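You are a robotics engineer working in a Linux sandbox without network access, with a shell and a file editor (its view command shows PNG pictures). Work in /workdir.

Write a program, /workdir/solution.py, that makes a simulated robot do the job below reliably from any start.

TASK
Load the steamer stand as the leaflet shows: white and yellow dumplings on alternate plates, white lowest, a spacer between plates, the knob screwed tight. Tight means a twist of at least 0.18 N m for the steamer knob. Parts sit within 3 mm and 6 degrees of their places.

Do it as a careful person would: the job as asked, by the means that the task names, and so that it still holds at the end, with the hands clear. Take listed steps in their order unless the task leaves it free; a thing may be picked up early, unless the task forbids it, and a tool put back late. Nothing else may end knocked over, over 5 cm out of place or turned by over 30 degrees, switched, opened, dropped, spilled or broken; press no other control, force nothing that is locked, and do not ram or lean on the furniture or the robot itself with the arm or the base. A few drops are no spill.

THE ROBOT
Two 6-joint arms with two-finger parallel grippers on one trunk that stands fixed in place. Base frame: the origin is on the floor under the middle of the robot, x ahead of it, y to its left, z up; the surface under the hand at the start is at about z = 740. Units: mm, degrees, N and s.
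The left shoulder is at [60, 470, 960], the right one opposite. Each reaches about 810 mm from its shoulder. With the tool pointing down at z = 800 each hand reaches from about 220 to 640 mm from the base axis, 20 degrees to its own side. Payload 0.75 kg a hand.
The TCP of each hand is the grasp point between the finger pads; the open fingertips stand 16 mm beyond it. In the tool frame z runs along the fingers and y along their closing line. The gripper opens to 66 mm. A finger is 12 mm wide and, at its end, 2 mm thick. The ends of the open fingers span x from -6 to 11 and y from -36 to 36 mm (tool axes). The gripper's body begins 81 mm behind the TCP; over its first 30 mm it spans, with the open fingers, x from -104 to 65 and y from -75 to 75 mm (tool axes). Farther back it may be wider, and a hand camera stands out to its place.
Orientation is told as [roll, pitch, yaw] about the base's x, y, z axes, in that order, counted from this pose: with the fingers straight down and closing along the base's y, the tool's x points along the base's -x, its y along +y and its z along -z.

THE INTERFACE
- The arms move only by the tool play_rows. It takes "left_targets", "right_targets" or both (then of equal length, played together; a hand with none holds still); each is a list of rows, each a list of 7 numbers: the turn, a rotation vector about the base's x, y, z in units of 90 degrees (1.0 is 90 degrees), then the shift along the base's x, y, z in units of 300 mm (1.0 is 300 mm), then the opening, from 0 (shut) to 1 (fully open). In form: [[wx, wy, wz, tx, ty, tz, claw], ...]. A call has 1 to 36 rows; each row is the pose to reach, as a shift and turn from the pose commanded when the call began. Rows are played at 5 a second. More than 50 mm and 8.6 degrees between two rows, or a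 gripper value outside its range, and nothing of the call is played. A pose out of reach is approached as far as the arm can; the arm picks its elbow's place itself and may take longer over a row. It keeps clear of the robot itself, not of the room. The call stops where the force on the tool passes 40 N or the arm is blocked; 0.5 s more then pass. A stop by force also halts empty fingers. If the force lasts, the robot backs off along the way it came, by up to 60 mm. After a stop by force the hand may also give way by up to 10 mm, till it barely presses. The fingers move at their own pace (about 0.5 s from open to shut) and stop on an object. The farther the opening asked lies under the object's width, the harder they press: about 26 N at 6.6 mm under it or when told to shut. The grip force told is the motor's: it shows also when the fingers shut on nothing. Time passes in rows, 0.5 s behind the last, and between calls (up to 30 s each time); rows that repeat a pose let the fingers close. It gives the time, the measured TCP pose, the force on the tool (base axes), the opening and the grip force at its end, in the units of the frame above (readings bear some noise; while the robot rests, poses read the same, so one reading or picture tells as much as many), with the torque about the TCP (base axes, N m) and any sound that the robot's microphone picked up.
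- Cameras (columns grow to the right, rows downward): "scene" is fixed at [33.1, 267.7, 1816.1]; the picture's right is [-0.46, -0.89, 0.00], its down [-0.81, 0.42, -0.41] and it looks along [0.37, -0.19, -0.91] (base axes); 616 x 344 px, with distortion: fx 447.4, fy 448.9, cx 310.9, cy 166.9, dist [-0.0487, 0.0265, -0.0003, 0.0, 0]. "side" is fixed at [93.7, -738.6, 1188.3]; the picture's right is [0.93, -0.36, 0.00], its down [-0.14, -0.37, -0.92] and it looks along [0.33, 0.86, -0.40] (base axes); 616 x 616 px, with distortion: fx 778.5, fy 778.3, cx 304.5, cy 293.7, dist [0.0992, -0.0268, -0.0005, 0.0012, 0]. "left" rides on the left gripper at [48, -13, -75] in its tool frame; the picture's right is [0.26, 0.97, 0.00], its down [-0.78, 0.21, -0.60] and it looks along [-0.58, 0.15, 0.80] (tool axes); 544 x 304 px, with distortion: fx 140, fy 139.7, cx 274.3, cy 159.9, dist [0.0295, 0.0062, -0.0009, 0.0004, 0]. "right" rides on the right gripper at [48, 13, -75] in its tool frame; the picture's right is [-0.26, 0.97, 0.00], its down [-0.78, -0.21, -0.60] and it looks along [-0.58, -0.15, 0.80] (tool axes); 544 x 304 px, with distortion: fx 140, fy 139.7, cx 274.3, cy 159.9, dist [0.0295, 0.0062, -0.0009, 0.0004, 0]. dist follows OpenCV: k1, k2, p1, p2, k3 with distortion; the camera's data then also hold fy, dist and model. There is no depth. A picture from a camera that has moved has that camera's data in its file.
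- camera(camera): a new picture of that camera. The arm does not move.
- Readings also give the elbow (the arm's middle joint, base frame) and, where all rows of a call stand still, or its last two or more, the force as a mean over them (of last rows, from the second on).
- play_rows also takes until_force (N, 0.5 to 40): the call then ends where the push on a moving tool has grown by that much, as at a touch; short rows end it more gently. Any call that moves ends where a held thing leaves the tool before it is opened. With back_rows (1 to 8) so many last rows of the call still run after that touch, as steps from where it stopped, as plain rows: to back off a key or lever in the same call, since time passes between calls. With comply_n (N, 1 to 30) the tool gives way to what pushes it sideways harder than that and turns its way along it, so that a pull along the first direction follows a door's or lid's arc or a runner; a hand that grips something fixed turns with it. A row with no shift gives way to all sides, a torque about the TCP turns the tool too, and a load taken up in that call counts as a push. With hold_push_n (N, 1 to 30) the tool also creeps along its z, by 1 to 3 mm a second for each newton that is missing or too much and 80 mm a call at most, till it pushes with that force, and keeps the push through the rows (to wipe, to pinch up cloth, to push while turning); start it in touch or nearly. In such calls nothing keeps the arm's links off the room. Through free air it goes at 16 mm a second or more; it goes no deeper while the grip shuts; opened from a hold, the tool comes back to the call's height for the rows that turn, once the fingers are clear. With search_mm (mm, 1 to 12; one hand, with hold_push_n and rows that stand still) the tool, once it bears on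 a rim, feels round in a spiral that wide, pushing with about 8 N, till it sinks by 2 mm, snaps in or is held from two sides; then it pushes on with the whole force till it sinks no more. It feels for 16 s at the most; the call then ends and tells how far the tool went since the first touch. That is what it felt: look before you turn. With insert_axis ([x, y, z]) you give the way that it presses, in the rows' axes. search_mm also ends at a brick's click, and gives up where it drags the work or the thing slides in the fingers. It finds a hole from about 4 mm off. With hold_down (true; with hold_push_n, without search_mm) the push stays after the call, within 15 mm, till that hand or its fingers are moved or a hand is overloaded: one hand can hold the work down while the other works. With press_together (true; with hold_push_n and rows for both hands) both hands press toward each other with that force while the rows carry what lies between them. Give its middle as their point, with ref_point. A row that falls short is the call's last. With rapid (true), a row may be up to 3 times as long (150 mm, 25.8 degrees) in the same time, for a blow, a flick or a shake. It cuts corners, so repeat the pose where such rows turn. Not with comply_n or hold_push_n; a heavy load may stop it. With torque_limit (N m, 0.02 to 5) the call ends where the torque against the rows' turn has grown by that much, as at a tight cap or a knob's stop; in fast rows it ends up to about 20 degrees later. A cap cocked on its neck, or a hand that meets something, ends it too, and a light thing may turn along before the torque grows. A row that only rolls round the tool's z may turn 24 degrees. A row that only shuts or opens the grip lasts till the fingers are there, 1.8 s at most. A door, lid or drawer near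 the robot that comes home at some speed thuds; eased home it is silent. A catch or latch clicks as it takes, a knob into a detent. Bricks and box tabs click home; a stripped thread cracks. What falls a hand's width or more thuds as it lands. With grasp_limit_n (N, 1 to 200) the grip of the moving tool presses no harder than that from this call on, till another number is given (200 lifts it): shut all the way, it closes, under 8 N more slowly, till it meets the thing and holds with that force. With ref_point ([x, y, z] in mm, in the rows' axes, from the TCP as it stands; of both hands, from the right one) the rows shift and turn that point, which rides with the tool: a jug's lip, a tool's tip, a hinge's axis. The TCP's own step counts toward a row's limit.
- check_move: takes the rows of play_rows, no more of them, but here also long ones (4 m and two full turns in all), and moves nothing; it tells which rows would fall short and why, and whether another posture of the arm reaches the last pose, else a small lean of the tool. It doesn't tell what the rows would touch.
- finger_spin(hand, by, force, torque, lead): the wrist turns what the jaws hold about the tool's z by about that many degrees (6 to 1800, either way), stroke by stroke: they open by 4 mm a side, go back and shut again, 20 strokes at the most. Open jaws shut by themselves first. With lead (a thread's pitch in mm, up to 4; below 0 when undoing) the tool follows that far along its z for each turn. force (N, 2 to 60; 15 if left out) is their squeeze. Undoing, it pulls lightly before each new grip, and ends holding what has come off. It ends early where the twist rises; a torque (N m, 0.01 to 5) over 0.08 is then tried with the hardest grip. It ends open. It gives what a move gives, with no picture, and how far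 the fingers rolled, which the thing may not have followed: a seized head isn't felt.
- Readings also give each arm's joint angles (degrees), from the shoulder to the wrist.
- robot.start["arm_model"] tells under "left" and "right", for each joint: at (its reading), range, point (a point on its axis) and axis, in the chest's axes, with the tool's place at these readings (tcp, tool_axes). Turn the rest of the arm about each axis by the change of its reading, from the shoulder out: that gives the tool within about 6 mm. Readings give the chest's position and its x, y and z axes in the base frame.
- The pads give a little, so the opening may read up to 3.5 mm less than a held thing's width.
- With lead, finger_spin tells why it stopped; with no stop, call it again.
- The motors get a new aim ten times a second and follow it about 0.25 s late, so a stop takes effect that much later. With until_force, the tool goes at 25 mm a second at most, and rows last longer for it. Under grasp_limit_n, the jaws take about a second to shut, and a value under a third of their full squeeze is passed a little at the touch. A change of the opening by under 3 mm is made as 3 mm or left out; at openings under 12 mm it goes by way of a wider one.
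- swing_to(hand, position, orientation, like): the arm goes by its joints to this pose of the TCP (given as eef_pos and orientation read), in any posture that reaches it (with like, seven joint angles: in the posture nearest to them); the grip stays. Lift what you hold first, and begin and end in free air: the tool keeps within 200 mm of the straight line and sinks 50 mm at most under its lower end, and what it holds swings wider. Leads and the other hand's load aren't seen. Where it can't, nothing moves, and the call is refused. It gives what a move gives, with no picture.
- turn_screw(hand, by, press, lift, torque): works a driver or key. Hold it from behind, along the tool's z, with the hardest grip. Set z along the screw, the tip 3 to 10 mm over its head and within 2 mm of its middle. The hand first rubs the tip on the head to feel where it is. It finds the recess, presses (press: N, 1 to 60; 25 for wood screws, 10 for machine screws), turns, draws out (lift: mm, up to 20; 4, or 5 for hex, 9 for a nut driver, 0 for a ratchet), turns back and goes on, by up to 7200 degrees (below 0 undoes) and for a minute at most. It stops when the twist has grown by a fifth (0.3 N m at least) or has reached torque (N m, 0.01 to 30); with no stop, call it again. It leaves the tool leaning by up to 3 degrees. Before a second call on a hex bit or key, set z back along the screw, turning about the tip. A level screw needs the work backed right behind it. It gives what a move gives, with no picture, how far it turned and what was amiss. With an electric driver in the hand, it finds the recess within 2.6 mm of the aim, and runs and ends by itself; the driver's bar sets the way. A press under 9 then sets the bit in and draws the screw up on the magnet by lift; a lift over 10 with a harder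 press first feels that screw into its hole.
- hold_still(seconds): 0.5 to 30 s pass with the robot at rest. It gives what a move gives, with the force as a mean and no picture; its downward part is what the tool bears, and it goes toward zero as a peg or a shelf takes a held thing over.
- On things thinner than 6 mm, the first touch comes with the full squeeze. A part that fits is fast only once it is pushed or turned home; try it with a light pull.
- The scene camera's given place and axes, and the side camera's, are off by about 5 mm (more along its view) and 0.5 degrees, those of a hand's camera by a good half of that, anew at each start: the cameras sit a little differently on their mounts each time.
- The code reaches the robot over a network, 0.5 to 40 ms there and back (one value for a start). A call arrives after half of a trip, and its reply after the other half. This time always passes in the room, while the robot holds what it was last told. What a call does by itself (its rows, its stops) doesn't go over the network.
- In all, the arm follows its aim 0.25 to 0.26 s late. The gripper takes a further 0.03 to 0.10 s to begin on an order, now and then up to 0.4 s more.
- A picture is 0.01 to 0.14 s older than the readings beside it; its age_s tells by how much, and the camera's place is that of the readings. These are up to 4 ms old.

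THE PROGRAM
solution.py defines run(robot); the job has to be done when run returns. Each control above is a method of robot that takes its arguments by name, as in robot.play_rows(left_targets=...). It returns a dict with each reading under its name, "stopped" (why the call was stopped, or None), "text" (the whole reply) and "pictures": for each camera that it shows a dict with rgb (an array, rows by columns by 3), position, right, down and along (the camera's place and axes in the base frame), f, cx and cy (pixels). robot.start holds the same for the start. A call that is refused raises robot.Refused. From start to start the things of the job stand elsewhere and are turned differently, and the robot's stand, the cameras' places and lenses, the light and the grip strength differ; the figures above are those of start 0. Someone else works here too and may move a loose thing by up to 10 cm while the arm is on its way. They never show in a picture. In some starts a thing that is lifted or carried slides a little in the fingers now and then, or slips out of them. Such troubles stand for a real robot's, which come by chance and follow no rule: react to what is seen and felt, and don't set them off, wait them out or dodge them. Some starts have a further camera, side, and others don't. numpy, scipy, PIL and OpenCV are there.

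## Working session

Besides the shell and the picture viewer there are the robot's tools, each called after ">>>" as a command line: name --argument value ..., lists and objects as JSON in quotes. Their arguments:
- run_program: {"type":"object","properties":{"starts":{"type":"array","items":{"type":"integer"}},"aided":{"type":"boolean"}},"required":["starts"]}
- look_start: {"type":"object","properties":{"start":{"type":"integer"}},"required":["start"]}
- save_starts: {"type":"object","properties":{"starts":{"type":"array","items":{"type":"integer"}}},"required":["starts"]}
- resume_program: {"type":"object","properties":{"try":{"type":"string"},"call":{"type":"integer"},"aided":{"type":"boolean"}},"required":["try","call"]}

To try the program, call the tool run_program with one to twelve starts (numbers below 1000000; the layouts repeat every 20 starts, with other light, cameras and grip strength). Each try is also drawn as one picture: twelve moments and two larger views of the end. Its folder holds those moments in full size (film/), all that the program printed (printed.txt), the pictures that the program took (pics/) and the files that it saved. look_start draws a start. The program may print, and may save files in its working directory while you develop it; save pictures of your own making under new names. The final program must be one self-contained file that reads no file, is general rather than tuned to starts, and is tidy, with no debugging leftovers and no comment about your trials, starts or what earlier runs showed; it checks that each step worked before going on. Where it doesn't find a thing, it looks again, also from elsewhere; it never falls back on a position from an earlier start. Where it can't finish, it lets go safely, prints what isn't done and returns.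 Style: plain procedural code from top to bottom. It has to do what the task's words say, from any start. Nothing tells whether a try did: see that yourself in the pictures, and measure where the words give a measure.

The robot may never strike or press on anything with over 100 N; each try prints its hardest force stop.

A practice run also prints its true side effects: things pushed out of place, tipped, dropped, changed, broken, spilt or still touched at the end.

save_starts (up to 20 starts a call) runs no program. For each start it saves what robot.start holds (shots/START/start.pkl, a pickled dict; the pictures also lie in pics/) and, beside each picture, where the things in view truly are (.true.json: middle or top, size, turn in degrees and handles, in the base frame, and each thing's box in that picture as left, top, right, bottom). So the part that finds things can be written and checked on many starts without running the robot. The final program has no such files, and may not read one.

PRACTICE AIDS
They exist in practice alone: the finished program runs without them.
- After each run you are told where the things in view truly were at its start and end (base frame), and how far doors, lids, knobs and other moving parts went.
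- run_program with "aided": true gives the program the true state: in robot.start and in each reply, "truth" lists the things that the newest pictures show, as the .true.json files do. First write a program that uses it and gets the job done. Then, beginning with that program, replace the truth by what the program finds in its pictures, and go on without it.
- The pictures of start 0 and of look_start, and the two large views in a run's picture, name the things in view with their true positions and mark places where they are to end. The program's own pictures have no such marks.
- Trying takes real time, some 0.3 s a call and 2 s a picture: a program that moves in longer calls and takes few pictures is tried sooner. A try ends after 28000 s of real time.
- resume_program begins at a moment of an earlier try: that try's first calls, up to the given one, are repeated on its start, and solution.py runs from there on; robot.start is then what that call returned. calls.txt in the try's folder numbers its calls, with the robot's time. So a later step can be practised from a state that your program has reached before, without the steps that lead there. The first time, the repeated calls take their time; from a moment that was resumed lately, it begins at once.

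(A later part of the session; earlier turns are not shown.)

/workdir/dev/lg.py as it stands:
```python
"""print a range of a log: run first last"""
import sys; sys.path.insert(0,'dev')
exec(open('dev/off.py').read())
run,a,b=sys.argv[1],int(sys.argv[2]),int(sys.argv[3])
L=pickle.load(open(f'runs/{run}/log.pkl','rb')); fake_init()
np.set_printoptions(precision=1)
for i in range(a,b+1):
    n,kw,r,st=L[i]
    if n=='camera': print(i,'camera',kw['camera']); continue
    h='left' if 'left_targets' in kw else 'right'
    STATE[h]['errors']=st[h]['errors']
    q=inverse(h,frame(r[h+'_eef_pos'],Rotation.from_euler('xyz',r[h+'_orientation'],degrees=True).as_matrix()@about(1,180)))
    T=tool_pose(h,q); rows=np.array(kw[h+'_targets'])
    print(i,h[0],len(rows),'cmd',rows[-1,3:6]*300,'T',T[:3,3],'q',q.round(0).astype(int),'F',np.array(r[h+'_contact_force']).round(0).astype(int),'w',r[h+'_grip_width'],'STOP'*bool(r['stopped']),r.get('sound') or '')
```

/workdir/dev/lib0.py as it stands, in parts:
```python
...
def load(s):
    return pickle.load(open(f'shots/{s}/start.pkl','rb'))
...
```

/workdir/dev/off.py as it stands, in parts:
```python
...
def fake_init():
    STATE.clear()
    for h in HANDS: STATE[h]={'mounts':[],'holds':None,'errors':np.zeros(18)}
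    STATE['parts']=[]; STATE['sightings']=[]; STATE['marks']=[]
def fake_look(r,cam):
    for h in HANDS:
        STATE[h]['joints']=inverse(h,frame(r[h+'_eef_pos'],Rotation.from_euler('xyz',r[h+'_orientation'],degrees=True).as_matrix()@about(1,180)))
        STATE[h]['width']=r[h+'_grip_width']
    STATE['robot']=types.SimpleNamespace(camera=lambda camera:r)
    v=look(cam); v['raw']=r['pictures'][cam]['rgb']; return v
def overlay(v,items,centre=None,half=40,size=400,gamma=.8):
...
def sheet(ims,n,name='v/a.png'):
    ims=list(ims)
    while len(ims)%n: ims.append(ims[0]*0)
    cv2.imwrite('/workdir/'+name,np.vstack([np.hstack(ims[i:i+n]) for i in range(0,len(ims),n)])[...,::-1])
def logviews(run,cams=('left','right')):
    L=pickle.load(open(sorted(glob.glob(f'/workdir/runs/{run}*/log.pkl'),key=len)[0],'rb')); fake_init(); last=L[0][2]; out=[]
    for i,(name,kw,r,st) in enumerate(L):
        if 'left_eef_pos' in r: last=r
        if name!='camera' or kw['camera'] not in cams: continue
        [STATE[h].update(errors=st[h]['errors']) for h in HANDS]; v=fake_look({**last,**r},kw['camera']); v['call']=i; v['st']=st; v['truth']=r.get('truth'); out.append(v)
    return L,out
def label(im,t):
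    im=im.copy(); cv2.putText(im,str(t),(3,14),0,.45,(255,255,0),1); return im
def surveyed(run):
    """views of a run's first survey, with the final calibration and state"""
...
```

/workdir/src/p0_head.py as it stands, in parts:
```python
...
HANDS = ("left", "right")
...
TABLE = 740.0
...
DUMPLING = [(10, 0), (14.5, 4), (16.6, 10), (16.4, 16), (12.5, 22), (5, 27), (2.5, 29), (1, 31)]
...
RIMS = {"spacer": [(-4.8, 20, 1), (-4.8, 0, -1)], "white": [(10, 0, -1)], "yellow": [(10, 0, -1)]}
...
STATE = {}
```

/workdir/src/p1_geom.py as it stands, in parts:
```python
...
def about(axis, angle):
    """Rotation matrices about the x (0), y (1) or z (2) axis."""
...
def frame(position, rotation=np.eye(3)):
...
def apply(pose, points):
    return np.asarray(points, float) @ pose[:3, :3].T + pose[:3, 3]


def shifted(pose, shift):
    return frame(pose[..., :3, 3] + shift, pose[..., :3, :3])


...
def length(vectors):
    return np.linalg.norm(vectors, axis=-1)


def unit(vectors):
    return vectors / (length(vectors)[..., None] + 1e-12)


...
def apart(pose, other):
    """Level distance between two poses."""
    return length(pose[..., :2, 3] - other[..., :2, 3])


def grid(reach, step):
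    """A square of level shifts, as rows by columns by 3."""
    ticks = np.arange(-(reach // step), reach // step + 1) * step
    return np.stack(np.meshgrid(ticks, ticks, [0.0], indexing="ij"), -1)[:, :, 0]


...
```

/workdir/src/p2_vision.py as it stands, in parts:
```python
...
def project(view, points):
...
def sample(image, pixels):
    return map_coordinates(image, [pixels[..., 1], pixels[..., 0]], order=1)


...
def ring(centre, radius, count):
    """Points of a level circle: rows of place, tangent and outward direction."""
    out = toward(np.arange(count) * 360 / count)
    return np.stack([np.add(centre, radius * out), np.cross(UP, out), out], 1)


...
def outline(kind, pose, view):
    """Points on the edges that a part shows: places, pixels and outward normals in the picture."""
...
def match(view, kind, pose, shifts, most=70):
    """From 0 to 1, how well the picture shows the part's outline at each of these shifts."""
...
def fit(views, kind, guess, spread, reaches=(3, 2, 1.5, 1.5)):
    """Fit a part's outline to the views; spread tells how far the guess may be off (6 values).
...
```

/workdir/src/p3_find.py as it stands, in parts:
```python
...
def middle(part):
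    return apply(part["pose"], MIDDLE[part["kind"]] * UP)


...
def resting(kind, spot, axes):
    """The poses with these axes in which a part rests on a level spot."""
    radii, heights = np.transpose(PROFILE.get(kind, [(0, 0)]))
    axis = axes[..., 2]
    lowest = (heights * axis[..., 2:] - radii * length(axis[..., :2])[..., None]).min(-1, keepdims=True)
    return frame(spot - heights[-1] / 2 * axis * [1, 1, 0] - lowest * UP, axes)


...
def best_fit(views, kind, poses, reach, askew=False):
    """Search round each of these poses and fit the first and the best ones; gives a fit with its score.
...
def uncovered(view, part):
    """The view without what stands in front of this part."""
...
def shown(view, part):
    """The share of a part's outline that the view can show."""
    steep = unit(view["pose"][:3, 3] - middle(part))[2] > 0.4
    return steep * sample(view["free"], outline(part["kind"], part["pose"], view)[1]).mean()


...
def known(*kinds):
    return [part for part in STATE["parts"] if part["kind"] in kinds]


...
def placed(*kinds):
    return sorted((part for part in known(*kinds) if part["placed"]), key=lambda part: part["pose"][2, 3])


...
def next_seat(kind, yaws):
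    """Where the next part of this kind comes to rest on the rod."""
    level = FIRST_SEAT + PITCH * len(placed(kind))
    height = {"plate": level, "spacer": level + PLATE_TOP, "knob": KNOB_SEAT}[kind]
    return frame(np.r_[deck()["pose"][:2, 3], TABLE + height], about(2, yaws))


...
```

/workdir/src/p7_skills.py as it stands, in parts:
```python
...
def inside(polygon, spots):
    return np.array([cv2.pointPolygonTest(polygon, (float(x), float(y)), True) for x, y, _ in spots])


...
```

View /workdir/v/a.png

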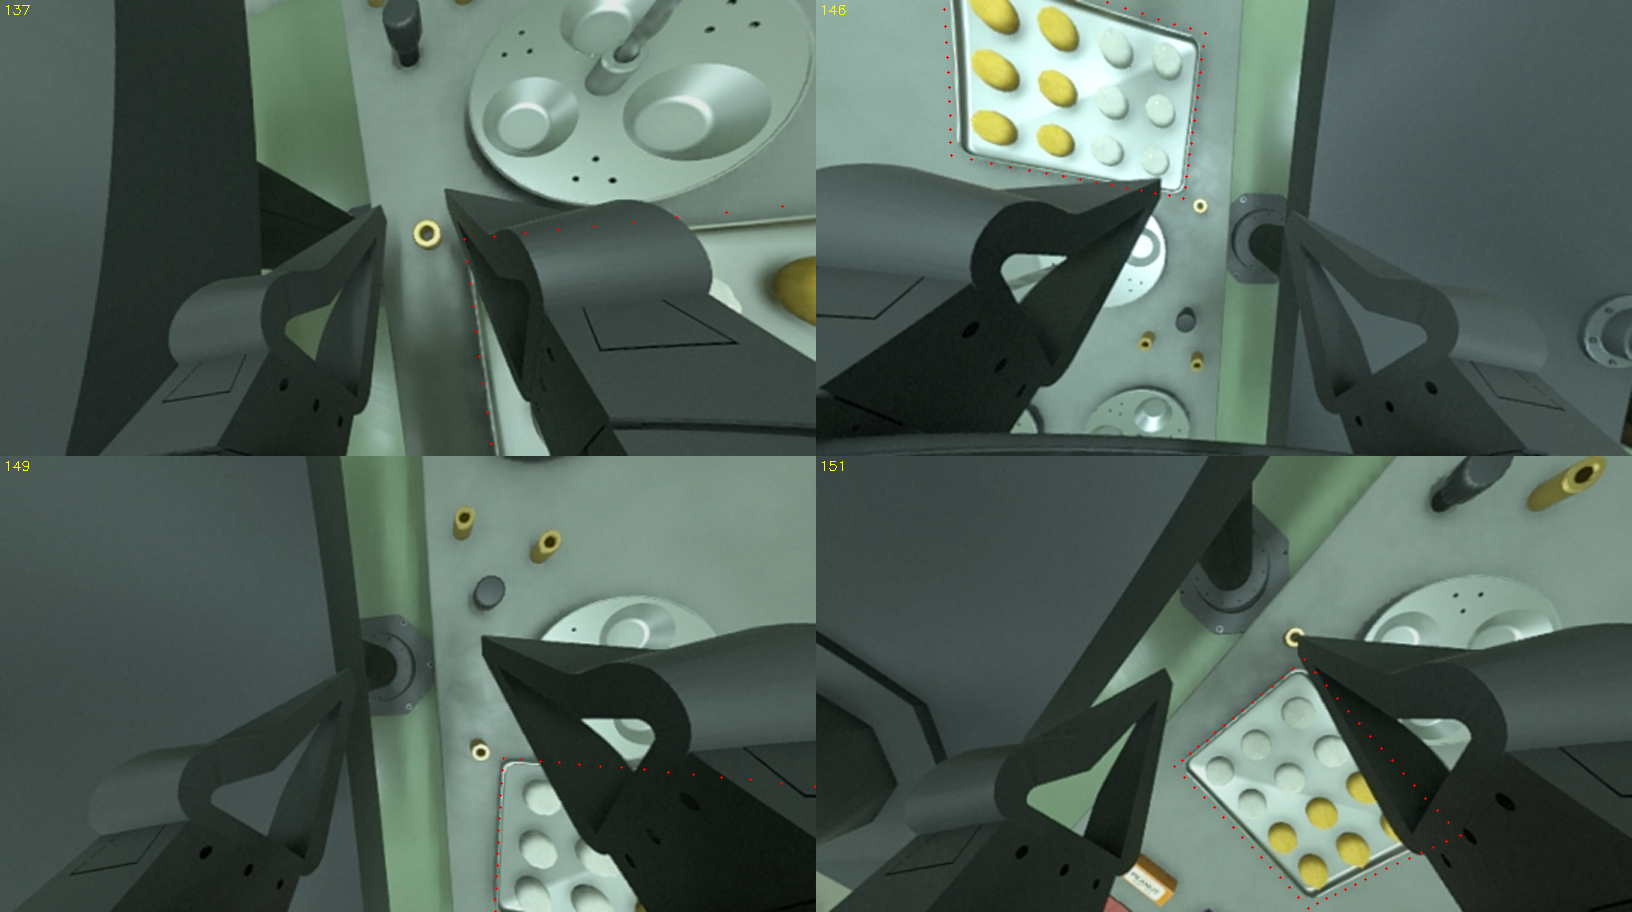

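```bash
cd /workdir && cat dev/rot.py; python dev/rot.py 024 | awk '/runs/ || ($2>1.0 || $2<-1.0)' | cut -c1-120; python dev/lg.py 024_start47 324 334 | cut -c1-200
cat > dev/h3.py <<'E'
exec(open('dev/off.py').read())
for run in ('024_start42','024_start47','024_start40'):
    V=surveyed(run); T=STATE['tray'].astype(float); c=T.mean(0); res={}
    for i in range(4):
        a,b=T[i],T[(i+1)%4]; n=unit((a+b)/2-c); best=[]
        for h in range(4,32,1):
            for m in np.arange(-12,8,.5):
                P=np.c_[np.linspace(a,b,30)[5:-5]+n*m,np.full(20,TABLE+h)]; s=0
                for v in V:
                    if length(v['pose'][:3,3]-P[10])>330: continue
                    u=project(v,P); d=unit(project(v,P+np.r_[n,0])-u); f=sample(v['free'],u)
                    s+=(f*(sample(v['grey'],u)*2-sample(v['grey'],u+1.5*d)-sample(v['grey'],u-1.5*d))).sum()
                best.append((s,h,m))
        print(run,i,max(best)[1:],min(best)[1:])
E
python dev/h3.py
```

```text
import sys,re,glob,numpy as np
for f in sorted(sum([glob.glob(f'runs/{a}*/trace.txt') for a in sys.argv[1:]],[])):
    t=open(f).read()
    out=[]
    for blk in t.split('== take ')[1:]:
        if not blk.startswith(('white','yellow')): continue
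        hd=re.match(r'(\w+) (\d+) (\w+) head (\S+) tilt (\S+)',blk)
        pl=re.findall(r'locate \d+ \w+ plate \[\s*(\S+)\s+(\S+).*yaw (\S+)',blk)
        dl=re.findall(r'locate \d+ \w+ (?:white|yellow) \[\s*(\S+)\s+(\S+).*yaw (\S+)',blk)
        sd=re.search(r'set down \[(.*)\]',blk); off=re.search(r'off by \[(.*)\]',blk)
        if len(pl)<2 or len(dl)<2 or not off: continue
        head=float(hd[4])+float(dl[-1][2])-float(dl[0][2])
        rad=np.degrees(np.arctan2(float(dl[-1][1])-float(pl[0][1]),float(dl[-1][0])-float(pl[0][0])))
        m=np.array(sd[1].split(),float); side=m[0]*-np.sin(np.radians(head))+m[1]*np.cos(np.radians(head))
        out.append((float(pl[1][2])-float(pl[0][2]),hd[1][0],hd[2],hd[3][0],hd[5],(head-rad)%360-180,side,m[2],np.hypot(*np.array(off[1].split(),float))))
    print(f,len(out))
    for o in out:
        if abs(o[0])>1 or o[-1]>1.5: print('   dyaw %5.1f %s %s %s tilt %s rel %4.0f side %.1f z %.1f off %.1f'%o)
runs/024_start40/trace.txt 14
runs/024_start41/trace.txt 13
   dyaw  -3.1 w 203 r tilt 30 rel  -21 side 0.5 z -0.3 off 2.3
runs/024_start42/trace.txt 0
runs/024_start45/trace.txt 0
runs/024_start46/trace.txt 0
runs/024_start47/trace.txt 6
   dyaw  -5.6 y 311 r tilt 20 rel  -60 side 0.7 z 1.0 off 0.6
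runs/024_start48/trace.txt 14
   dyaw  -1.4 w 266 r tilt 30 rel  -43 side 1.0 z 0.6 off 0.9
   dyaw  -2.6 w 519 r tilt 30 rel  -42 side 0.9 z -0.0 off 0.5
   dyaw   3.6 w 538 r tilt 20 rel  100 side 0.0 z 1.1 off 3.3
   dyaw   1.2 w 556 r tilt 20 rel   62 side 0.1 z 1.2 off 0.3
runs/024_start51/trace.txt 12
324 r 3 cmd [ -3.4  -2.6 -10.9] T [436.5 -89.7 864. ] q [ 41  32  84  14  51 127] F [1 0 6] w 28.6  
325 camera right
326 r 3 cmd [ -0.2   0.3 -25.9] T [436.1 -88.3 838. ] q [ 41  35  85  16  48 126] F [2 2 6] w 28.6  
327 r 3 cmd [  0.2  -0.5 -14.3] T [435.6 -89.2 824. ] q [ 41  36  86  16  46 125] F [2 3 4] w 28.6  
328 r 3 cmd [ 0.6 -0.4 -0.4] T [437.  -89.9 822.8] q [ 41  36  86  16  46 125] F [3 2 5] w 28.6  
329 r 3 cmd [-0.1  1.7  1.9] T [436.8 -90.1 822.3] q [ 41  36  86  16  46 125] F [-7 -5  2] w 28.6  
330 r 3 cmd [1.6 2.3 4.2] T [436.9 -88.7 824.4] q [ 41  36  85  16  47 125] F [-11  -8   2] w 28.6  
331 r 3 cmd [ -3.2  -2.6 -12. ] T [436.  -88.3 818.2] q [ 41  37  86  16  45 125] F [3 1 4] w 28.6  
332 r 3 cmd [0. 0. 0.] T [435.1 -89.  817. ] q [ 41  37  86  17  45 124] F [2 1 4] w 35.7  
333 r 3 cmd [ 4.2  3.9 69.7] T [433.5 -88.6 861.1] q [ 42  32  85  15  51 127] F [ 2  1 -7] w 35.7  
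334 camera right
024_start42 0 (25, np.float64(-9.0)) (10, np.float64(-7.0))
024_start42 1 (11, np.float64(-3.0)) (7, np.float64(-5.5))
024_start42 2 (7, np.float64(-12.0)) (9, np.float64(-8.0))
024_start42 3 (4, np.float64(-8.5)) (6, np.float64(-4.5))
024_start47 0 (6, np.float64(-8.0)) (6, np.float64(-3.5))
024_start47 1 (22, np.float64(-9.0)) (23, np.float64(-12.0))
024_start47 2 (12, np.float64(-4.0)) (8, np.float64(-6.0))
024_start47 3 (8, np.float64(-12.0)) (10, np.float64(-8.0))
024_start40 0 (11, np.float64(-4.0)) (11, np.float64(-7.5))
024_start40 1 (22, np.float64(-12.0)) (10, np.float64(-6.5))
024_start40 2 (7, np.float64(-12.0)) (9, np.float64(-8.0))
024_start40 3 (12, np.float64(-11.5)) (13, np.float64(-7.0))
```

```bash
cd /workdir && grep -l "left the tool" runs/*/trace.txt runs/*/printed.txt | sort -u; for f in $(grep -l "left the tool" runs/*/trace.txt); do echo $f; grep -B7 -A0 "left the tool" $f | grep "== take\|left the\|gauge" | cut -c1-110; grep "== take\|left the" $f | grep -n "left the" | cut -c1-10; done; grep -A22 "left the tool" runs/024_start48/trace.txt | cut -c1-130 | grep -v "locate.*\(white\|yellow\|plate\)"; grep -B4 -A8 "knob is not" runs/024_start48/trace.txt | cut -c1-130
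```

```text
runs/014_start0/printed.txt
runs/020_start23/trace.txt
runs/021_start20/trace.txt
runs/021_start22/trace.txt
runs/024_start45/trace.txt
runs/024_start48/trace.txt
runs/020_start23/trace.txt
== take stand 52 right head 10 tilt 55
  gauge 61 [-0.1   0.2   1.14] [0.02 0.18 0.03] share 0.65 0.65 width 7.7
  [call 62 play_rows stopped: stopped in row 3 (right hand): the held thing left the tool; the commanded pose 
2:  [call 
runs/021_start20/trace.txt
== take yellow 347 right head -40 tilt 42
  [call 356 play_rows stopped: stopped in row 5 (right hand): the held thing left the tool; the commanded pose
14:  [call
runs/021_start22/trace.txt
== take yellow 327 right head 70 tilt 0
  gauge 335 [ 0.83  0.2  -0.9 ] [-0.02  0.02  0.  ] share 0.55 0.55 width 29.2
  [call 338 play_rows stopped: stopped in row 6 (right hand): the held thing left the tool; the commanded pose
13:  [call
runs/024_start45/trace.txt
== take spacer 118 right head 20 tilt 47
  [call 125 play_rows stopped: stopped in row 5 (right hand): the held thing left the tool; the commanded pose
5:  [call 
runs/024_start48/trace.txt
== take spacer 154 right head 20 tilt 47
  gauge 162 [ 1.17  0.04 -1.33] [ 0.02 -0.85  0.02] share 0.91 0.91 width 17.7
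  [call 163 play_rows stopped: stopped in row 5 (right hand): the held thing left the tool; the commanded pose
7:  [call 
  [call 163 play_rows stopped: stopped in row 5 (right hand): the held thing left the tool; the commanded pose is now the measured
Mishap: the spacer slipped out of the fingers.
  on the rod? spacer 0.00976157
  locate 175 left knob [356.34  69.49 739.96] [-0.05  0.48] yaw 70.0 score 0.89 share 0.91 
  find spacer 
  find spacer (416,-50,770)0.64L8
== take spacer 176 left head -70 tilt 30
  locate 177 left spacer [415.41 -48.52 760.46] [-1.22  2.08] yaw 0.3 score 0.94 share 1.00 
  width 17.7
  gauge 183 [ 1.51 -0.1  -0.5 ] [0.02 1.9  0.01] share 0.87 0.88 width 17.7
  gauge 185 [ 1.03 -0.23 -1.4 ] [-0.06 -0.13 -0.03] share 0.75 0.75 width 17.7
  set down [ 0.99 -1.4   1.86]
  locate 192 left spacer [497.18  37.98 739.97] [ 0.55 -1.42] yaw 10.3 score 0.76 share 0.82 
== take spacer 197 right head 80 tilt 47
  locate 199 right spacer [341.63  21.48 739.97] [0.23 0.23] yaw 10.0 score 0.95 share 0.82 
  width 17.4
  gauge 205 [ 0.81 -0.06 -0.57] [-0.03 -0.28 -0.04] share 0.92 0.92 width 17.4
  gauge 208 [0.48 0.02 0.63] [-0.03  2.51 -0.03] share 0.86 0.86 width 17.4
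  watch 212 0.94 0.94
  in 213 [-0.46  0.34  1.04]
  in 214 [-0.17  0.24  0.97]
  locate 663 right yellow [ 415.43 -124.88  878.78] [0.24 0.27] yaw 29.8 score 0.95 share 1.00 
  off by [0.24 0.27]
== take knob 664 left head -10 tilt 20
  locate 666 left knob [354.19  68.24 740.  ] [-2.15 -1.25] yaw 70.0 score -0.02 share 0.05 
Mishap: the knob is not where it should be.
  on the rod? knob []
  find knob (401,29,748)0.73L180 (401,29,748)0.63L180 (399,31,765)0.52
== take knob 678 left head -29 tilt 47
  locate 681 left knob [401.47  30.13 774.04] [-0.45  0.35] yaw -180.0 score 0.53 share 0.76 lean 180
  width 26.3
  gauge 687 [ 0.43  0.08 -1.57] [-0.16  1.76 -0.16] share 0.62 0.62 width 26.3
  gauge 691 [-0.73 -0.21  0.27] [-0.03 -0.02 -0.03] share 0.44 0.46 width 26.3
  set down [-0.08  0.38  0.95]
```

```bash
cd /workdir && grep -A40 "knob is not" runs/024_start48/trace.txt | tail -n 32 | grep -v "width\|gauge" | cut -c1-120; cat > dev/h4.py <<'E'
import sys
exec(open('dev/off.py').read())
run,kind=sys.argv[1],sys.argv[2]
L,V=logviews(run); ims=[]
for c in map(int,sys.argv[3].split(',')):
    k=[i for i,v in enumerate(V) if v['call']>=c][0]; v=V[k]; STATE.update(V[k+int(sys.argv[4]) if len(sys.argv)>4 else k]['st']['full'])
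    ps=known(kind); at=middle(STATE['busy']); p=min(ps,key=lambda p:length(middle(p)-at)) if ps else None
    ims.append(label(overlay(v,[(kind,p['pose'])] if p else [],project(v,middle(p) if p else at),40,260),v['call']))
sheet(ims,5)
E
python dev/h4.py 024_start48 knob 681,687,691,697,700
```

```text
  locate 697 left knob [405.93  73.11 753.39] [ 1.22 -3.44] yaw 79.3 score 0.61 share 0.62 lean 90
== take knob 698 left head 79 tilt -20
  locate 699 left knob [406.01  73.98 753.43] [0.08 0.87] yaw 79.6 score 0.80 share 0.80 lean 90
  set down [ 1.98 -0.49  3.3 ]
  locate 717 left knob [377.74  48.8  753.44] [ 1.9  -0.14] yaw -30.7 score 0.75 share 0.74 lean 90
== take knob 718 left head -30 tilt 30
  locate 721 left knob [378.09  48.81 753.49] [0.35 0.01] yaw -30.5 score 0.91 share 0.90 lean 90
  set down [ 0.06 -0.5   0.06]
  locate 737 left knob [355.47  66.57 740.1 ] [0.15 4.62] yaw -100.4 score 0.75 share 0.64 
== take knob 738 left head -10 tilt 20
  locate 741 left knob [355.07  64.01 740.  ] [-0.39 -2.56] yaw -100.4 score 0.93 share 1.00 
  set down [-0.87 -0.42  0.29]
  locate 761 left knob [344.71  25.73 740.01] [-0.76 -0.84] yaw -110.0 score 0.94 share 1.00 
== take knob 762 right head -80 tilt 0
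  locate 765 right knob [344.76  25.46 739.98] [ 0.05 -0.27] yaw -110.0 score 0.86 share 0.86 
  locate 777 right plate [428.26 -84.07 875.37] [0.18 0.06] yaw 12.6 score 0.94 share 0.96 
  knob on [-0.92 -0.09  2.94] [-2.59 -0.32 31.  ]
  pressed [-1.01 -0.19 -0.06]
  locate 787 right plate [427.38 -81.87 875.32] [-0.88  2.2 ] yaw 9.7 score 0.95 share 0.94 
  depth 788 [427.32 -81.65 875.53] 0.9438202247191011
```

View /workdir/v/a.png

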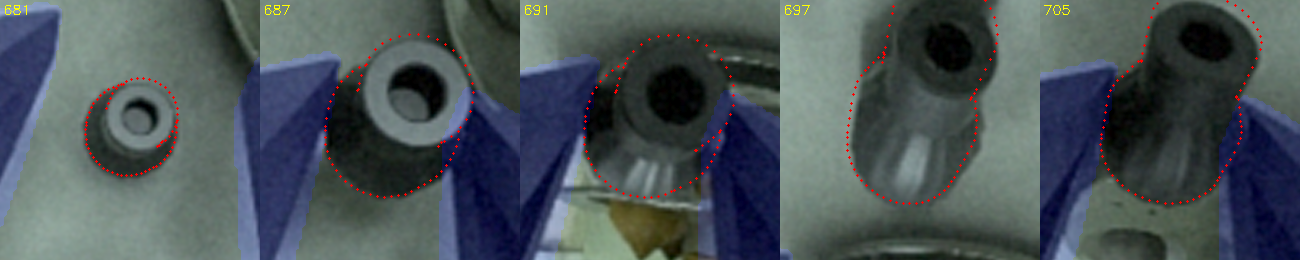

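```bash
cd /workdir && cat > dev/h5.py <<'E'
exec(open('dev/off.py').read())
L,V=logviews('024_start48'); out=[]
for v in V:
    if 170<v['call']<670:
        a=frame([356,69.5,740]); b=resting('knob',np.array([401.,30,740]),about(0,180))
        if shown(v,{'kind':'knob','pose':a})>.8 and length(v['pose'][:3,3]-a[:3,3])<300:
            S=grid(4,1).reshape(-1,3); out.append('%d:%.1f/%.1f'%(v['call'],match(v,'knob',a,S).max(),match(v,'knob',b,S).max()))
print(*out)
E
python dev/h5.py
```

```text
171:0.9/0.0 173:0.9/-0.0 175:0.9/0.0 177:0.9/0.0 183:0.8/-0.0 199:-0.0/0.5 205:0.0/0.7 313:-0.0/0.7 319:-0.1/0.6 379:-0.0/0.7 386:0.0/0.7 510:-0.0/0.7 518:-0.0/0.7 559:0.0/0.3 567:-0.0/0.2 574:0.0/0.2 666:-0.0/0.5
```

```bash
cd /workdir && python dev/lg.py 024_start48 183 199 | cut -c1-150; cat > dev/h6.py <<'E'
import sys
exec(open('dev/off.py').read())
L,V=logviews('024_start48'); ims=[]
for c in (183,185,192,195,196,199):
    v=[v for v in V if v['call']>=c][0]
    im=(255*(v['raw']/255.)**.65).astype(np.uint8)
    for P,col in (([356,69.5,760],(255,0,0)),([401,30,755],(0,0,255))): cv2.circle(im,tuple(project(v,P).astype(int).tolist()),14,col,1)
    ims.append(label(im,v['call']))
sheet(ims,3)
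E
python dev/h6.py
```

```text
183 camera left
184 l 7 cmd [ 79.7  89.5 -26.7] T [495.   43.3 808. ] q [ 42  45  74  13  35 148] F [ 13 -12  -5] w 17.7  
185 camera left
186 l 3 cmd [ -6.9   5.1 -56.9] T [492.5  47.8 773.2] q [ 42  49  75  15  31 146] F [-2  1  3] w 17.7  
187 l 3 cmd [  7.  -10.4  34.4] T [492.7  46.2 779.4] q [ 42  48  75  15  32 146] F [-1  3 -7] w 17.7  
188 l 3 cmd [ -4.4   3.  -41.2] T [493.4  45.2 763.1] q [ 42  50  74  15  30 145] F [-12  12   4] w 17.7  
189 l 3 cmd [-0.2 -0.1 -5.9] T [494.   43.7 759.2] q [ 42  51  74  15  30 145] F [-12  12   7] w 17.7  
190 l 3 cmd [0. 0. 0.] T [493.2  43.6 757.5] q [ 42  51  74  16  30 145] F [-12  10   4] w 31.7  
191 l 3 cmd [ 4.1 -4.  71.3] T [493.7  41.9 802.2] q [ 43  46  73  13  35 147] F [-2  3 -8] w 31.7  
192 camera left
193 l 28 cmd [-117.1  369.9  186.8] T [ 381.7  396.7 1012.5] q [ 12  -5 105   0  80 -74] F [13 -4  2] w 65.8  
194 r 26 cmd [ 56.2 311.3 -60.5] T [429.7 -93.3 948.8] q [30 25 88 55 59 88] F [-11  -7   1] w 65.8  
195 camera right
196 camera left
197 r 6 cmd [-89.7 102.9 -31.2] T [341.1  11.8 903.5] q [ 52  24 101  62  23 105] F [12 13 -5] w 31.7  
198 r 5 cmd [   1.4    3.2 -117.4] T [339.6  14.4 804.5] q [ 53  36 103 101  19  64] F [-4 -6  5] w 31.7  
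199 camera right
```

View /workdir/v/a.png

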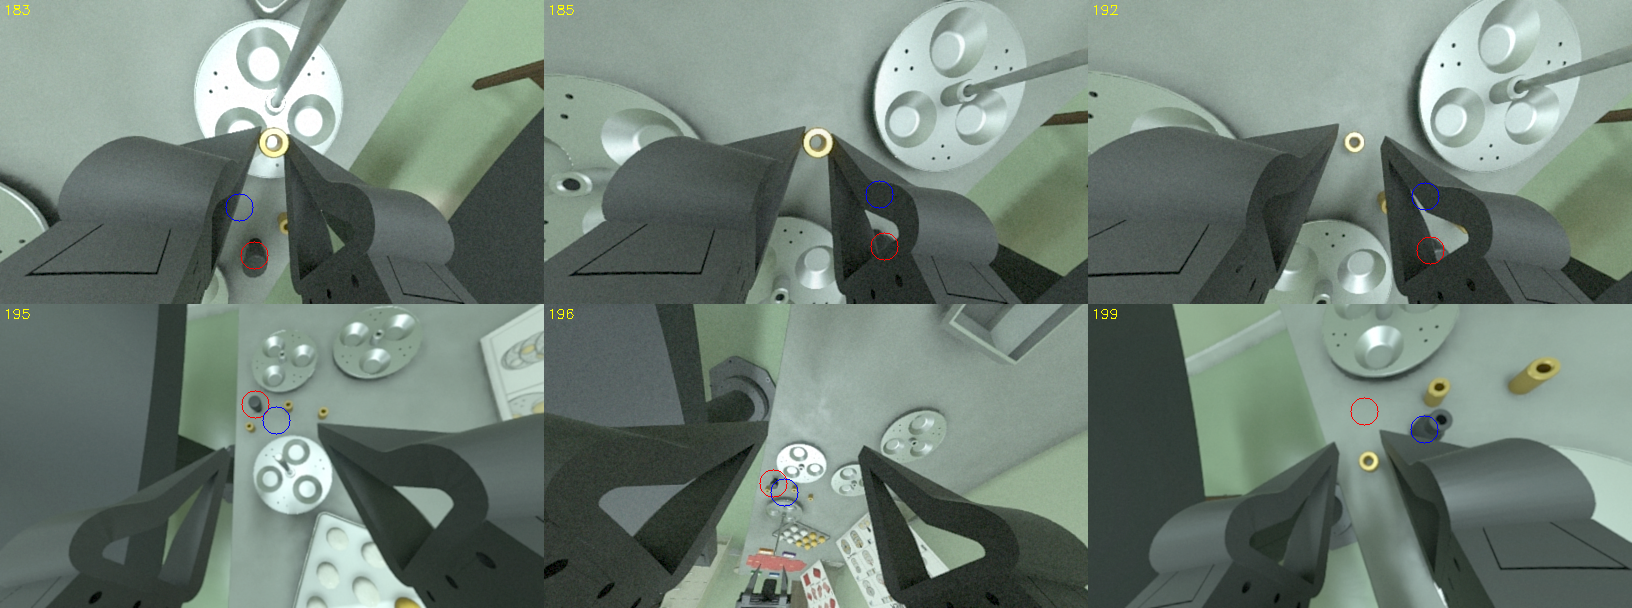

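```bash
cd /workdir && cat > dev/h7.py <<'E'
"""collect spacer views"""
import re,os
exec(open('dev/off.py').read())
D=[]
for f in sorted(glob.glob('runs/02[14]_*/trace.txt')):
    run=f.split('/')[1]; t=open(f).read()
    L=pickle.load(open(f'runs/{run}/log.pkl','rb'))
    def view(c):
        n,kw,r,st=L[c]; last=next(l[2] for l in L[c::-1] if 'left_eef_pos' in l[2])
        fake_init(); [STATE[h].update(errors=st[h]['errors']) for h in HANDS]
        v=fake_look({**last,**r},kw['camera']); STATE.update(st['full']); return v
    for m in re.finditer(r'== take spacer.*\n  locate (\d+)',t):
        v=view(int(m[1])); D.append(('pick',run,int(m[1]),uncovered(v,STATE['busy']),STATE['busy']['pose']))
    for m in re.finditer(r'locate (\d+).*\n  seen spacer',t):
        v=view(int(m[1])); D.append(('rod',run,int(m[1]),v,placed('spacer')[-1]['pose']))
    for m in re.finditer(r'locate (\d+) \w+ plate.*\n== take spacer',t):
        v=view(int(m[1]))
        if len(placed('plate'))>len(placed('spacer')): D.append(('bare',run,int(m[1]),v,next_seat('spacer',0)))
pickle.dump(D,open('/tmp/sp.pkl','wb')); print(len(D))
E
python dev/h7.py; cat > dev/h8.py <<'E'
exec(open('dev/off.py').read())
D=pickle.load(open('/tmp/sp.pkl','rb'))
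old=edge_strength
def mk(f):
    def e(view,kind,pixels,normals):
        inner, outer = pixels - 0.7 * normals, pixels + 0.7 * normals
        return f(*[sample(view[c], inner) - sample(view[c], outer) for c in ('grey','gold')])
    return e
for name,fn in (('old',old),('hyp.5',mk(lambda a,b:np.hypot(.5*a,b))),('hyp.3+',mk(lambda a,b:np.hypot(.3*a,np.maximum(b,0)))),('hyp.5+',mk(lambda a,b:np.hypot(.5*a,np.maximum(b,0)))),('sum',mk(lambda a,b:.5*np.maximum(a,0)+b))):
    edge_strength=fn
    for typ in ('pick','rod','bare'):
        F=[(best_fit([d[3]],'spacer',[d[4]],8 if typ=='pick' else 2),d) for d in D if d[0]==typ]
        s=np.array([f['score'] for f,d in F]); print(name,typ,len(s),np.percentile(s,[0,5,25,50,75,100]), 'share',np.percentile([f['share'] for f,d in F],[0,50]),'shift',np.percentile([apart(f['pose'],d[4]) for f,d in F],[50,90]))
R=[d for d in D if d[0]=='rod'][::3][:10]
sheet([label(overlay(d[3],[('spacer',d[4])],None,24,240),d[1]+' %d'%d[2]) for d in R],5)
E
python dev/h8.py
```

```text
117
old pick 55 [0.   0.29 0.55 0.89 0.94 0.97] share [0.   0.81] shift [0.59 2.47]
old rod 28 [-0.03  0.01  0.17  0.27  0.44  0.85] share [0.14 0.63] shift [0.99 2.49]
old bare 34 [0.02 0.03 0.08 0.11 0.14 0.25] share [0.03 0.35] shift [1.76 2.8 ]
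hyp.5 pick 55 [0.08 0.49 0.91 0.94 0.95 0.98] share [0.   0.87] shift [0.51 1.29]
hyp.5 rod 28 [0.31 0.37 0.48 0.51 0.56 0.81] share [0.58 0.76] shift [0.67 1.2 ]
hyp.5 bare 34 [0.13 0.15 0.28 0.34 0.44 0.58] share [0.41 0.72] shift [2.08 2.96]
hyp.3+ pick 55 [0.06 0.54 0.89 0.93 0.95 0.98] share [0.   0.86] shift [0.54 1.33]
hyp.3+ rod 28 [0.25 0.36 0.43 0.49 0.58 0.85] share [0.58 0.71] shift [0.71 1.34]
hyp.3+ bare 34 [0.12 0.15 0.22 0.27 0.35 0.47] share [0.41 0.61] shift [2.08 2.96]
hyp.5+ pick 55 [0.08 0.56 0.92 0.94 0.96 0.98] share [0.   0.87] shift [0.51 1.29]
hyp.5+ rod 28 [0.33 0.39 0.47 0.51 0.62 0.83] share [0.57 0.76] shift [0.67 1.19]
hyp.5+ bare 34 [0.13 0.15 0.24 0.32 0.41 0.57] share [0.38 0.69] shift [2.   2.97]
sum pick 55 [0.08 0.49 0.93 0.95 0.97 0.99] share [0.   0.84] shift [0.54 1.5 ]
sum rod 28 [0.16 0.28 0.37 0.45 0.63 0.85] share [0.5  0.72] shift [0.8  1.64]
sum bare 34 [0.13 0.13 0.16 0.2  0.24 0.38] share [0.32 0.37] shift [1.74 2.43]
```

View /workdir/v/a.png

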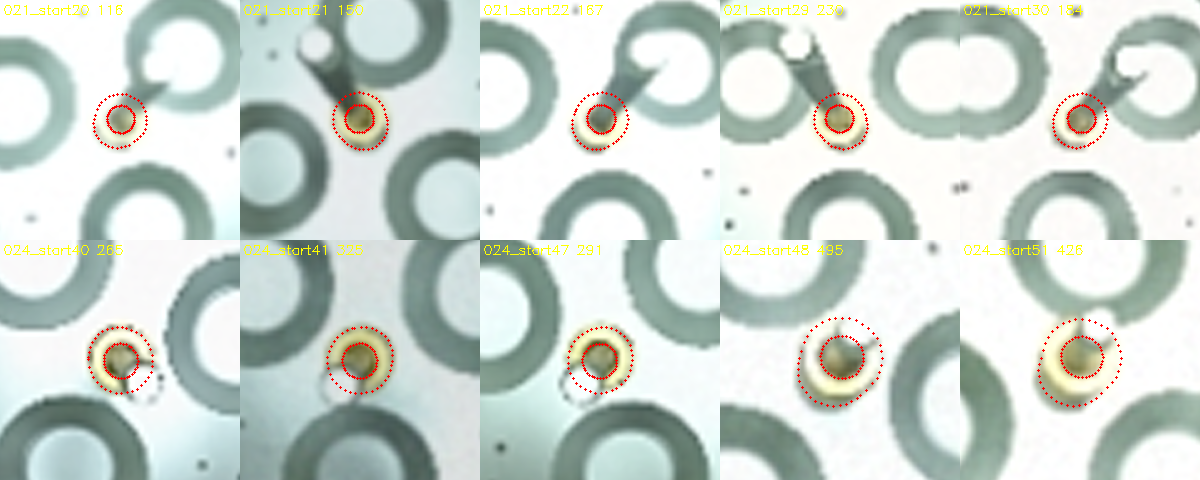

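```bash
cd /workdir && cat > dev/h9.py <<'E'
exec(open('dev/off.py').read())
D=pickle.load(open('/tmp/sp.pkl','rb'))
for typ in ('rod','bare'):
    g=[]
    for d in D:
        if d[0]!=typ: continue
        v=d[3]; c=apply(d[4],[0,0,14])
        g.append(sample(v['gold'],project(v,c+grid(6,2))).mean()-np.median(sample(v['gold'],project(v,ring(c,16,24)[:,0]))))
    print(typ,np.sort(g).round(0))
E
python dev/h9.py
cat > dev/i1.py <<'E'
"""labelled dumpling views"""
exec(open('dev/off.py').read())
D=[]
for run in ('023_start6','023_start11','023_start4'):
    L,V=logviews(run)
    for k,v in enumerate(V):
        if k<24: continue
        T=v['truth']; T=T['things'] if isinstance(T,dict) else T
        STATE.update(V[min(k+1,len(V)-1)]['st']['full'])
        for t in T:
            if 'dumpling' in t['name'] and t['centre'][2]<762 and inside(STATE['tray'],[t['centre']])[0]<0:
                kind=t['name'].split()[0]; c=np.array(t['centre'],float)
                if unit(v['pose'][:3,3]-c)[2]>.6 and length(v['pose'][:3,3]-c)<300 and not STATE[v['hand']]['holds']: D.append((run,v['call'],kind,t,v))
print(len(D),D[0][3]); pickle.dump(D,open('/tmp/du.pkl','wb'))
S=[d for d in D if d[3]['tilt']>20 and length(d[4]['pose'][:3,3]-d[3]['centre'])<170]; U=[d for d in D if d[3]['tilt']<20 and length(d[4]['pose'][:3,3]-d[3]['centre'])<170]
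print(len(S),len(U))
sheet([label(overlay(d[4],[],project(d[4],d[3]['centre']),32,230,1),'%s %d t%d'%(d[0][9:],d[1],d[3]['tilt'])) for d in S[:12]+U[::3][:6]],6)
E
python dev/i1.py
```

```text
rod [ 8. 11. 13. 14. 22. 24. 25. 26. 27. 27. 30. 31. 31. 33. 33. 36. 40. 41. 43. 43. 45. 47. 48. 51. 53. 56. 59. 60.]
bare [-26. -25. -24. -20. -19. -19. -17. -16. -15. -15. -15. -15. -15. -14. -14. -13. -12. -11.  -9.  -9.  -9.  -8.  -8.  -8.  -8.  -8.  -7.  -7.  -6.  -4.  -3.  -1.  -1.   4.]
180 {'name': 'white dumpling', 'centre': [432.0, -148.0, 752.0], 'size': [34.0, 33.0, 31.0], 'yaw': 172.0, 'tilt': 132, 'foot_top_z': [725.0, 779.0]}
13 23
```

View /workdir/v/a.png

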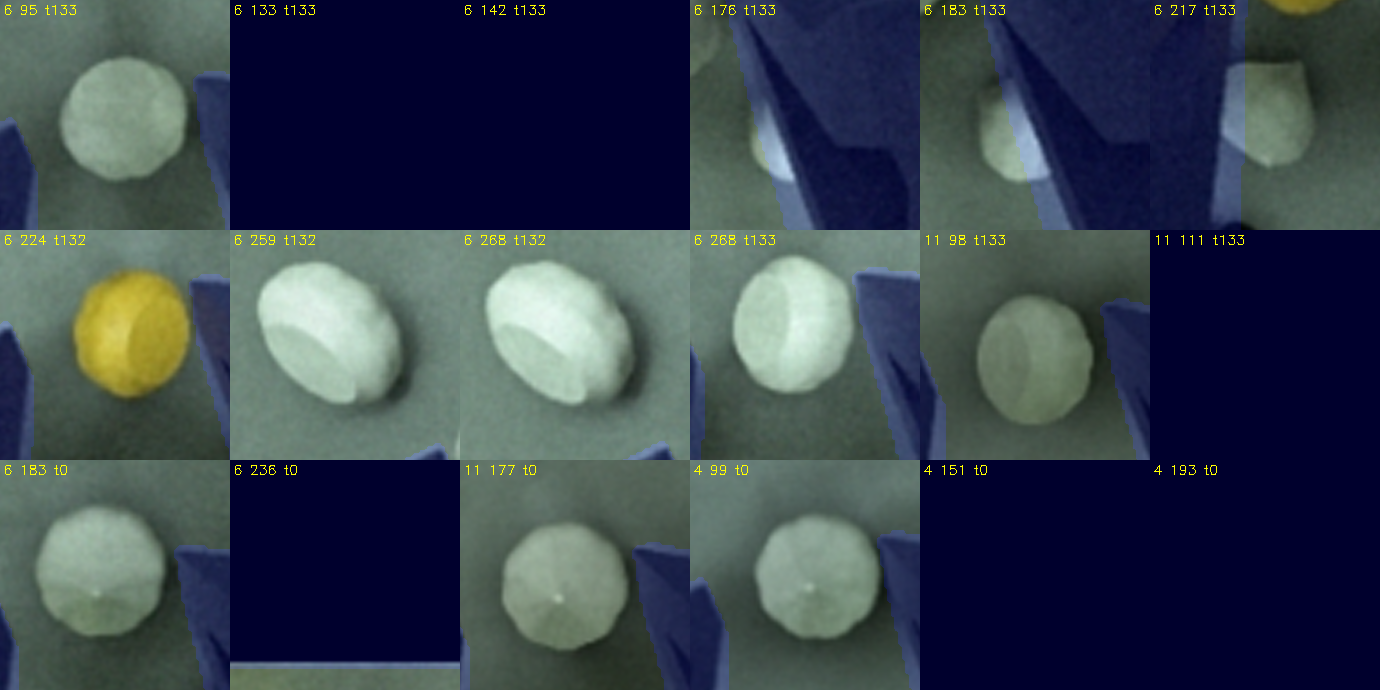

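```bash
cd /workdir && cat > dev/i2.py <<'E'
exec(open('dev/off.py').read())
import collections
D=pickle.load(open('/tmp/du.pkl','rb')); G=collections.defaultdict(list)
for run,c,kind,t,v in D:
    p={'kind':kind,'pose':frame(np.r_[t['centre'][:2],740])}
    if shown(v,p)>.6: G[(run,kind,round(t['centre'][0]/8),round(t['centre'][1]/8),round(t['tilt']/10))].append((t,v))
RIMS['white']=RIMS['yellow']=[]
DUMPLING[0]=(12.5,0)
I=[]
for k,tv in G.items():
    t=tv[0][0]; views=sorted([v for _,v in tv],key=lambda v:length(v['pose'][:3,3]-t['centre']))[:7]
    if len(views)<2: continue
    best=[]
    for h in range(0,360 if t['tilt']>20 else 1,15):
        R=about(2,h)@about(1,t['tilt']); P=frame(t['centre']-15.5*R[:,2],R); F=[]
        for v in views:
            S=grid(12,1).reshape(-1,3); Q=shifted(P,S[match(v,k[1],P,S).argmax()]); f=fit([v],k[1],Q,[3,3,1,0,0,0]); F.append((match(v,k[1],f['pose'],np.zeros(3),200)+f['share'],f['pose']))
        best.append((np.mean([f[0] for f in F]),h,[f[1] for f in F]))
    s,h,P=max(best,key=lambda b:b[0]); print(k,len(views),t['tilt'],t['yaw'],h,round(s,2),round(min(b[0] for b in best),2),[v['call'] for v in views]); I.append((k,t,views,P,h))
pickle.dump(I,open('/tmp/di.pkl','wb'))
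# residual against the profile, by height
R=collections.defaultdict(list)
for k,t,views,P,h in I:
    for v,p in zip(views,P):
        pl,px,n=outline(k[1],p,v); st=np.arange(-2.5,2.51,.1); e=edge_strength(v,k[1],px[:,None]+st[:,None]*n[:,None],n[:,None]); e=cv2.GaussianBlur(e,(13,1),3)
        loc=apply(np.linalg.inv(p),pl); out=unit(pl-apply(p,[0,0,13])); sc=((project(v,pl+out)-px)*n).sum(1)
        for z,o,s,f,m in zip(loc[:,2],st[e.argmax(1)],sc,sample(v['free'],px),e.max(1)):
            if f>.99 and m>6: R[int(z//2*2)].append(o/s)
for z in sorted(R): print(z,len(R[z]),'%.2f'%np.median(R[z]),end=' | ')
E
python dev/i2.py
```

```text
('023_start6', 'white', 54, -18, 13) 4 132 172.0 270 1.85 1.62 [74, 76, 72, 69]
('023_start6', 'white', 52, -17, 13) 7 133 172.0 285 1.74 1.56 [95, 217, 224, 162, 203, 207, 117]
('023_start6', 'white', 48, -24, 0) 4 0 100.0 0 1.92 1.92 [166, 162, 164, 159]
('023_start6', 'white', 49, -25, 0) 7 0 99.0 0 1.78 1.78 [183, 268, 259, 207, 246, 248, 205]
('023_start6', 'yellow', 58, -26, 13) 3 133 -55.0 255 1.88 1.66 [205, 207, 203]
('023_start6', 'white', 48, -20, 13) 4 133 83.0 195 1.71 1.52 [246, 244, 248, 241]
('023_start6', 'white', 53, -17, 13) 2 132 172.0 330 1.46 1.12 [268, 259]
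('023_start11', 'white', 41, -16, 13) 4 133 -69.0 330 1.79 1.58 [77, 79, 75, 72]
('023_start11', 'white', 39, -13, 13) 7 133 -65.0 60 1.74 1.4 [98, 119, 157, 196, 234, 210, 238]
('023_start11', 'white', 41, -41, 0) 3 0 30.0 0 1.85 1.85 [159, 161, 157]
('023_start11', 'white', 40, -38, 0) 7 0 30.0 0 1.74 1.74 [177, 203, 238, 200, 214, 210, 198]
('023_start11', 'yellow', 45, -37, 9) 7 91 -154.0 300 1.6 0.89 [203, 238, 200, 198, 214, 210, 212]
('023_start11', 'white', 52, -32, 0) 3 0 4.0 0 1.88 1.88 [236, 238, 234]
('023_start4', 'white', 36, -10, 0) 4 0 -173.0 0 1.94 1.94 [78, 80, 76, 73]
('023_start4', 'white', 36, -11, 0) 7 0 -173.0 0 1.58 1.58 [99, 236, 266, 259, 132, 138, 203]
('023_start4', 'yellow', 48, -26, 0) 4 0 -2.0 0 1.96 1.96 [120, 118, 122, 115]
('023_start4', 'yellow', 46, -24, 0) 7 0 -2.0 0 1.77 1.77 [138, 266, 259, 215, 224, 203, 158]
('023_start4', 'white', 41, 6, 0) 4 0 -9.0 0 1.92 1.92 [162, 160, 158, 155]
('023_start4', 'white', 40, 5, 0) 7 0 -6.0 0 1.87 1.87 [180, 215, 224, 203, 244, 205, 198]
('023_start4', 'white', 30, -16, 0) 4 0 117.0 0 1.92 1.92 [248, 244, 246, 241]
-2 176 -0.29 | 0 696 -0.15 | 2 141 0.51 | 4 276 0.35 | 6 98 1.02 | 8 406 0.41 | 10 1492 0.29 | 12 146 0.54 | 14 606 0.20 | 16 2146 0.15 | 18 60 0.17 | 20 162 -0.15 | 22 330 -0.37 | 24 46 -0.14 | 26 50 0.28 | 28 75 1.36 | 30 163 0.52 | 
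```

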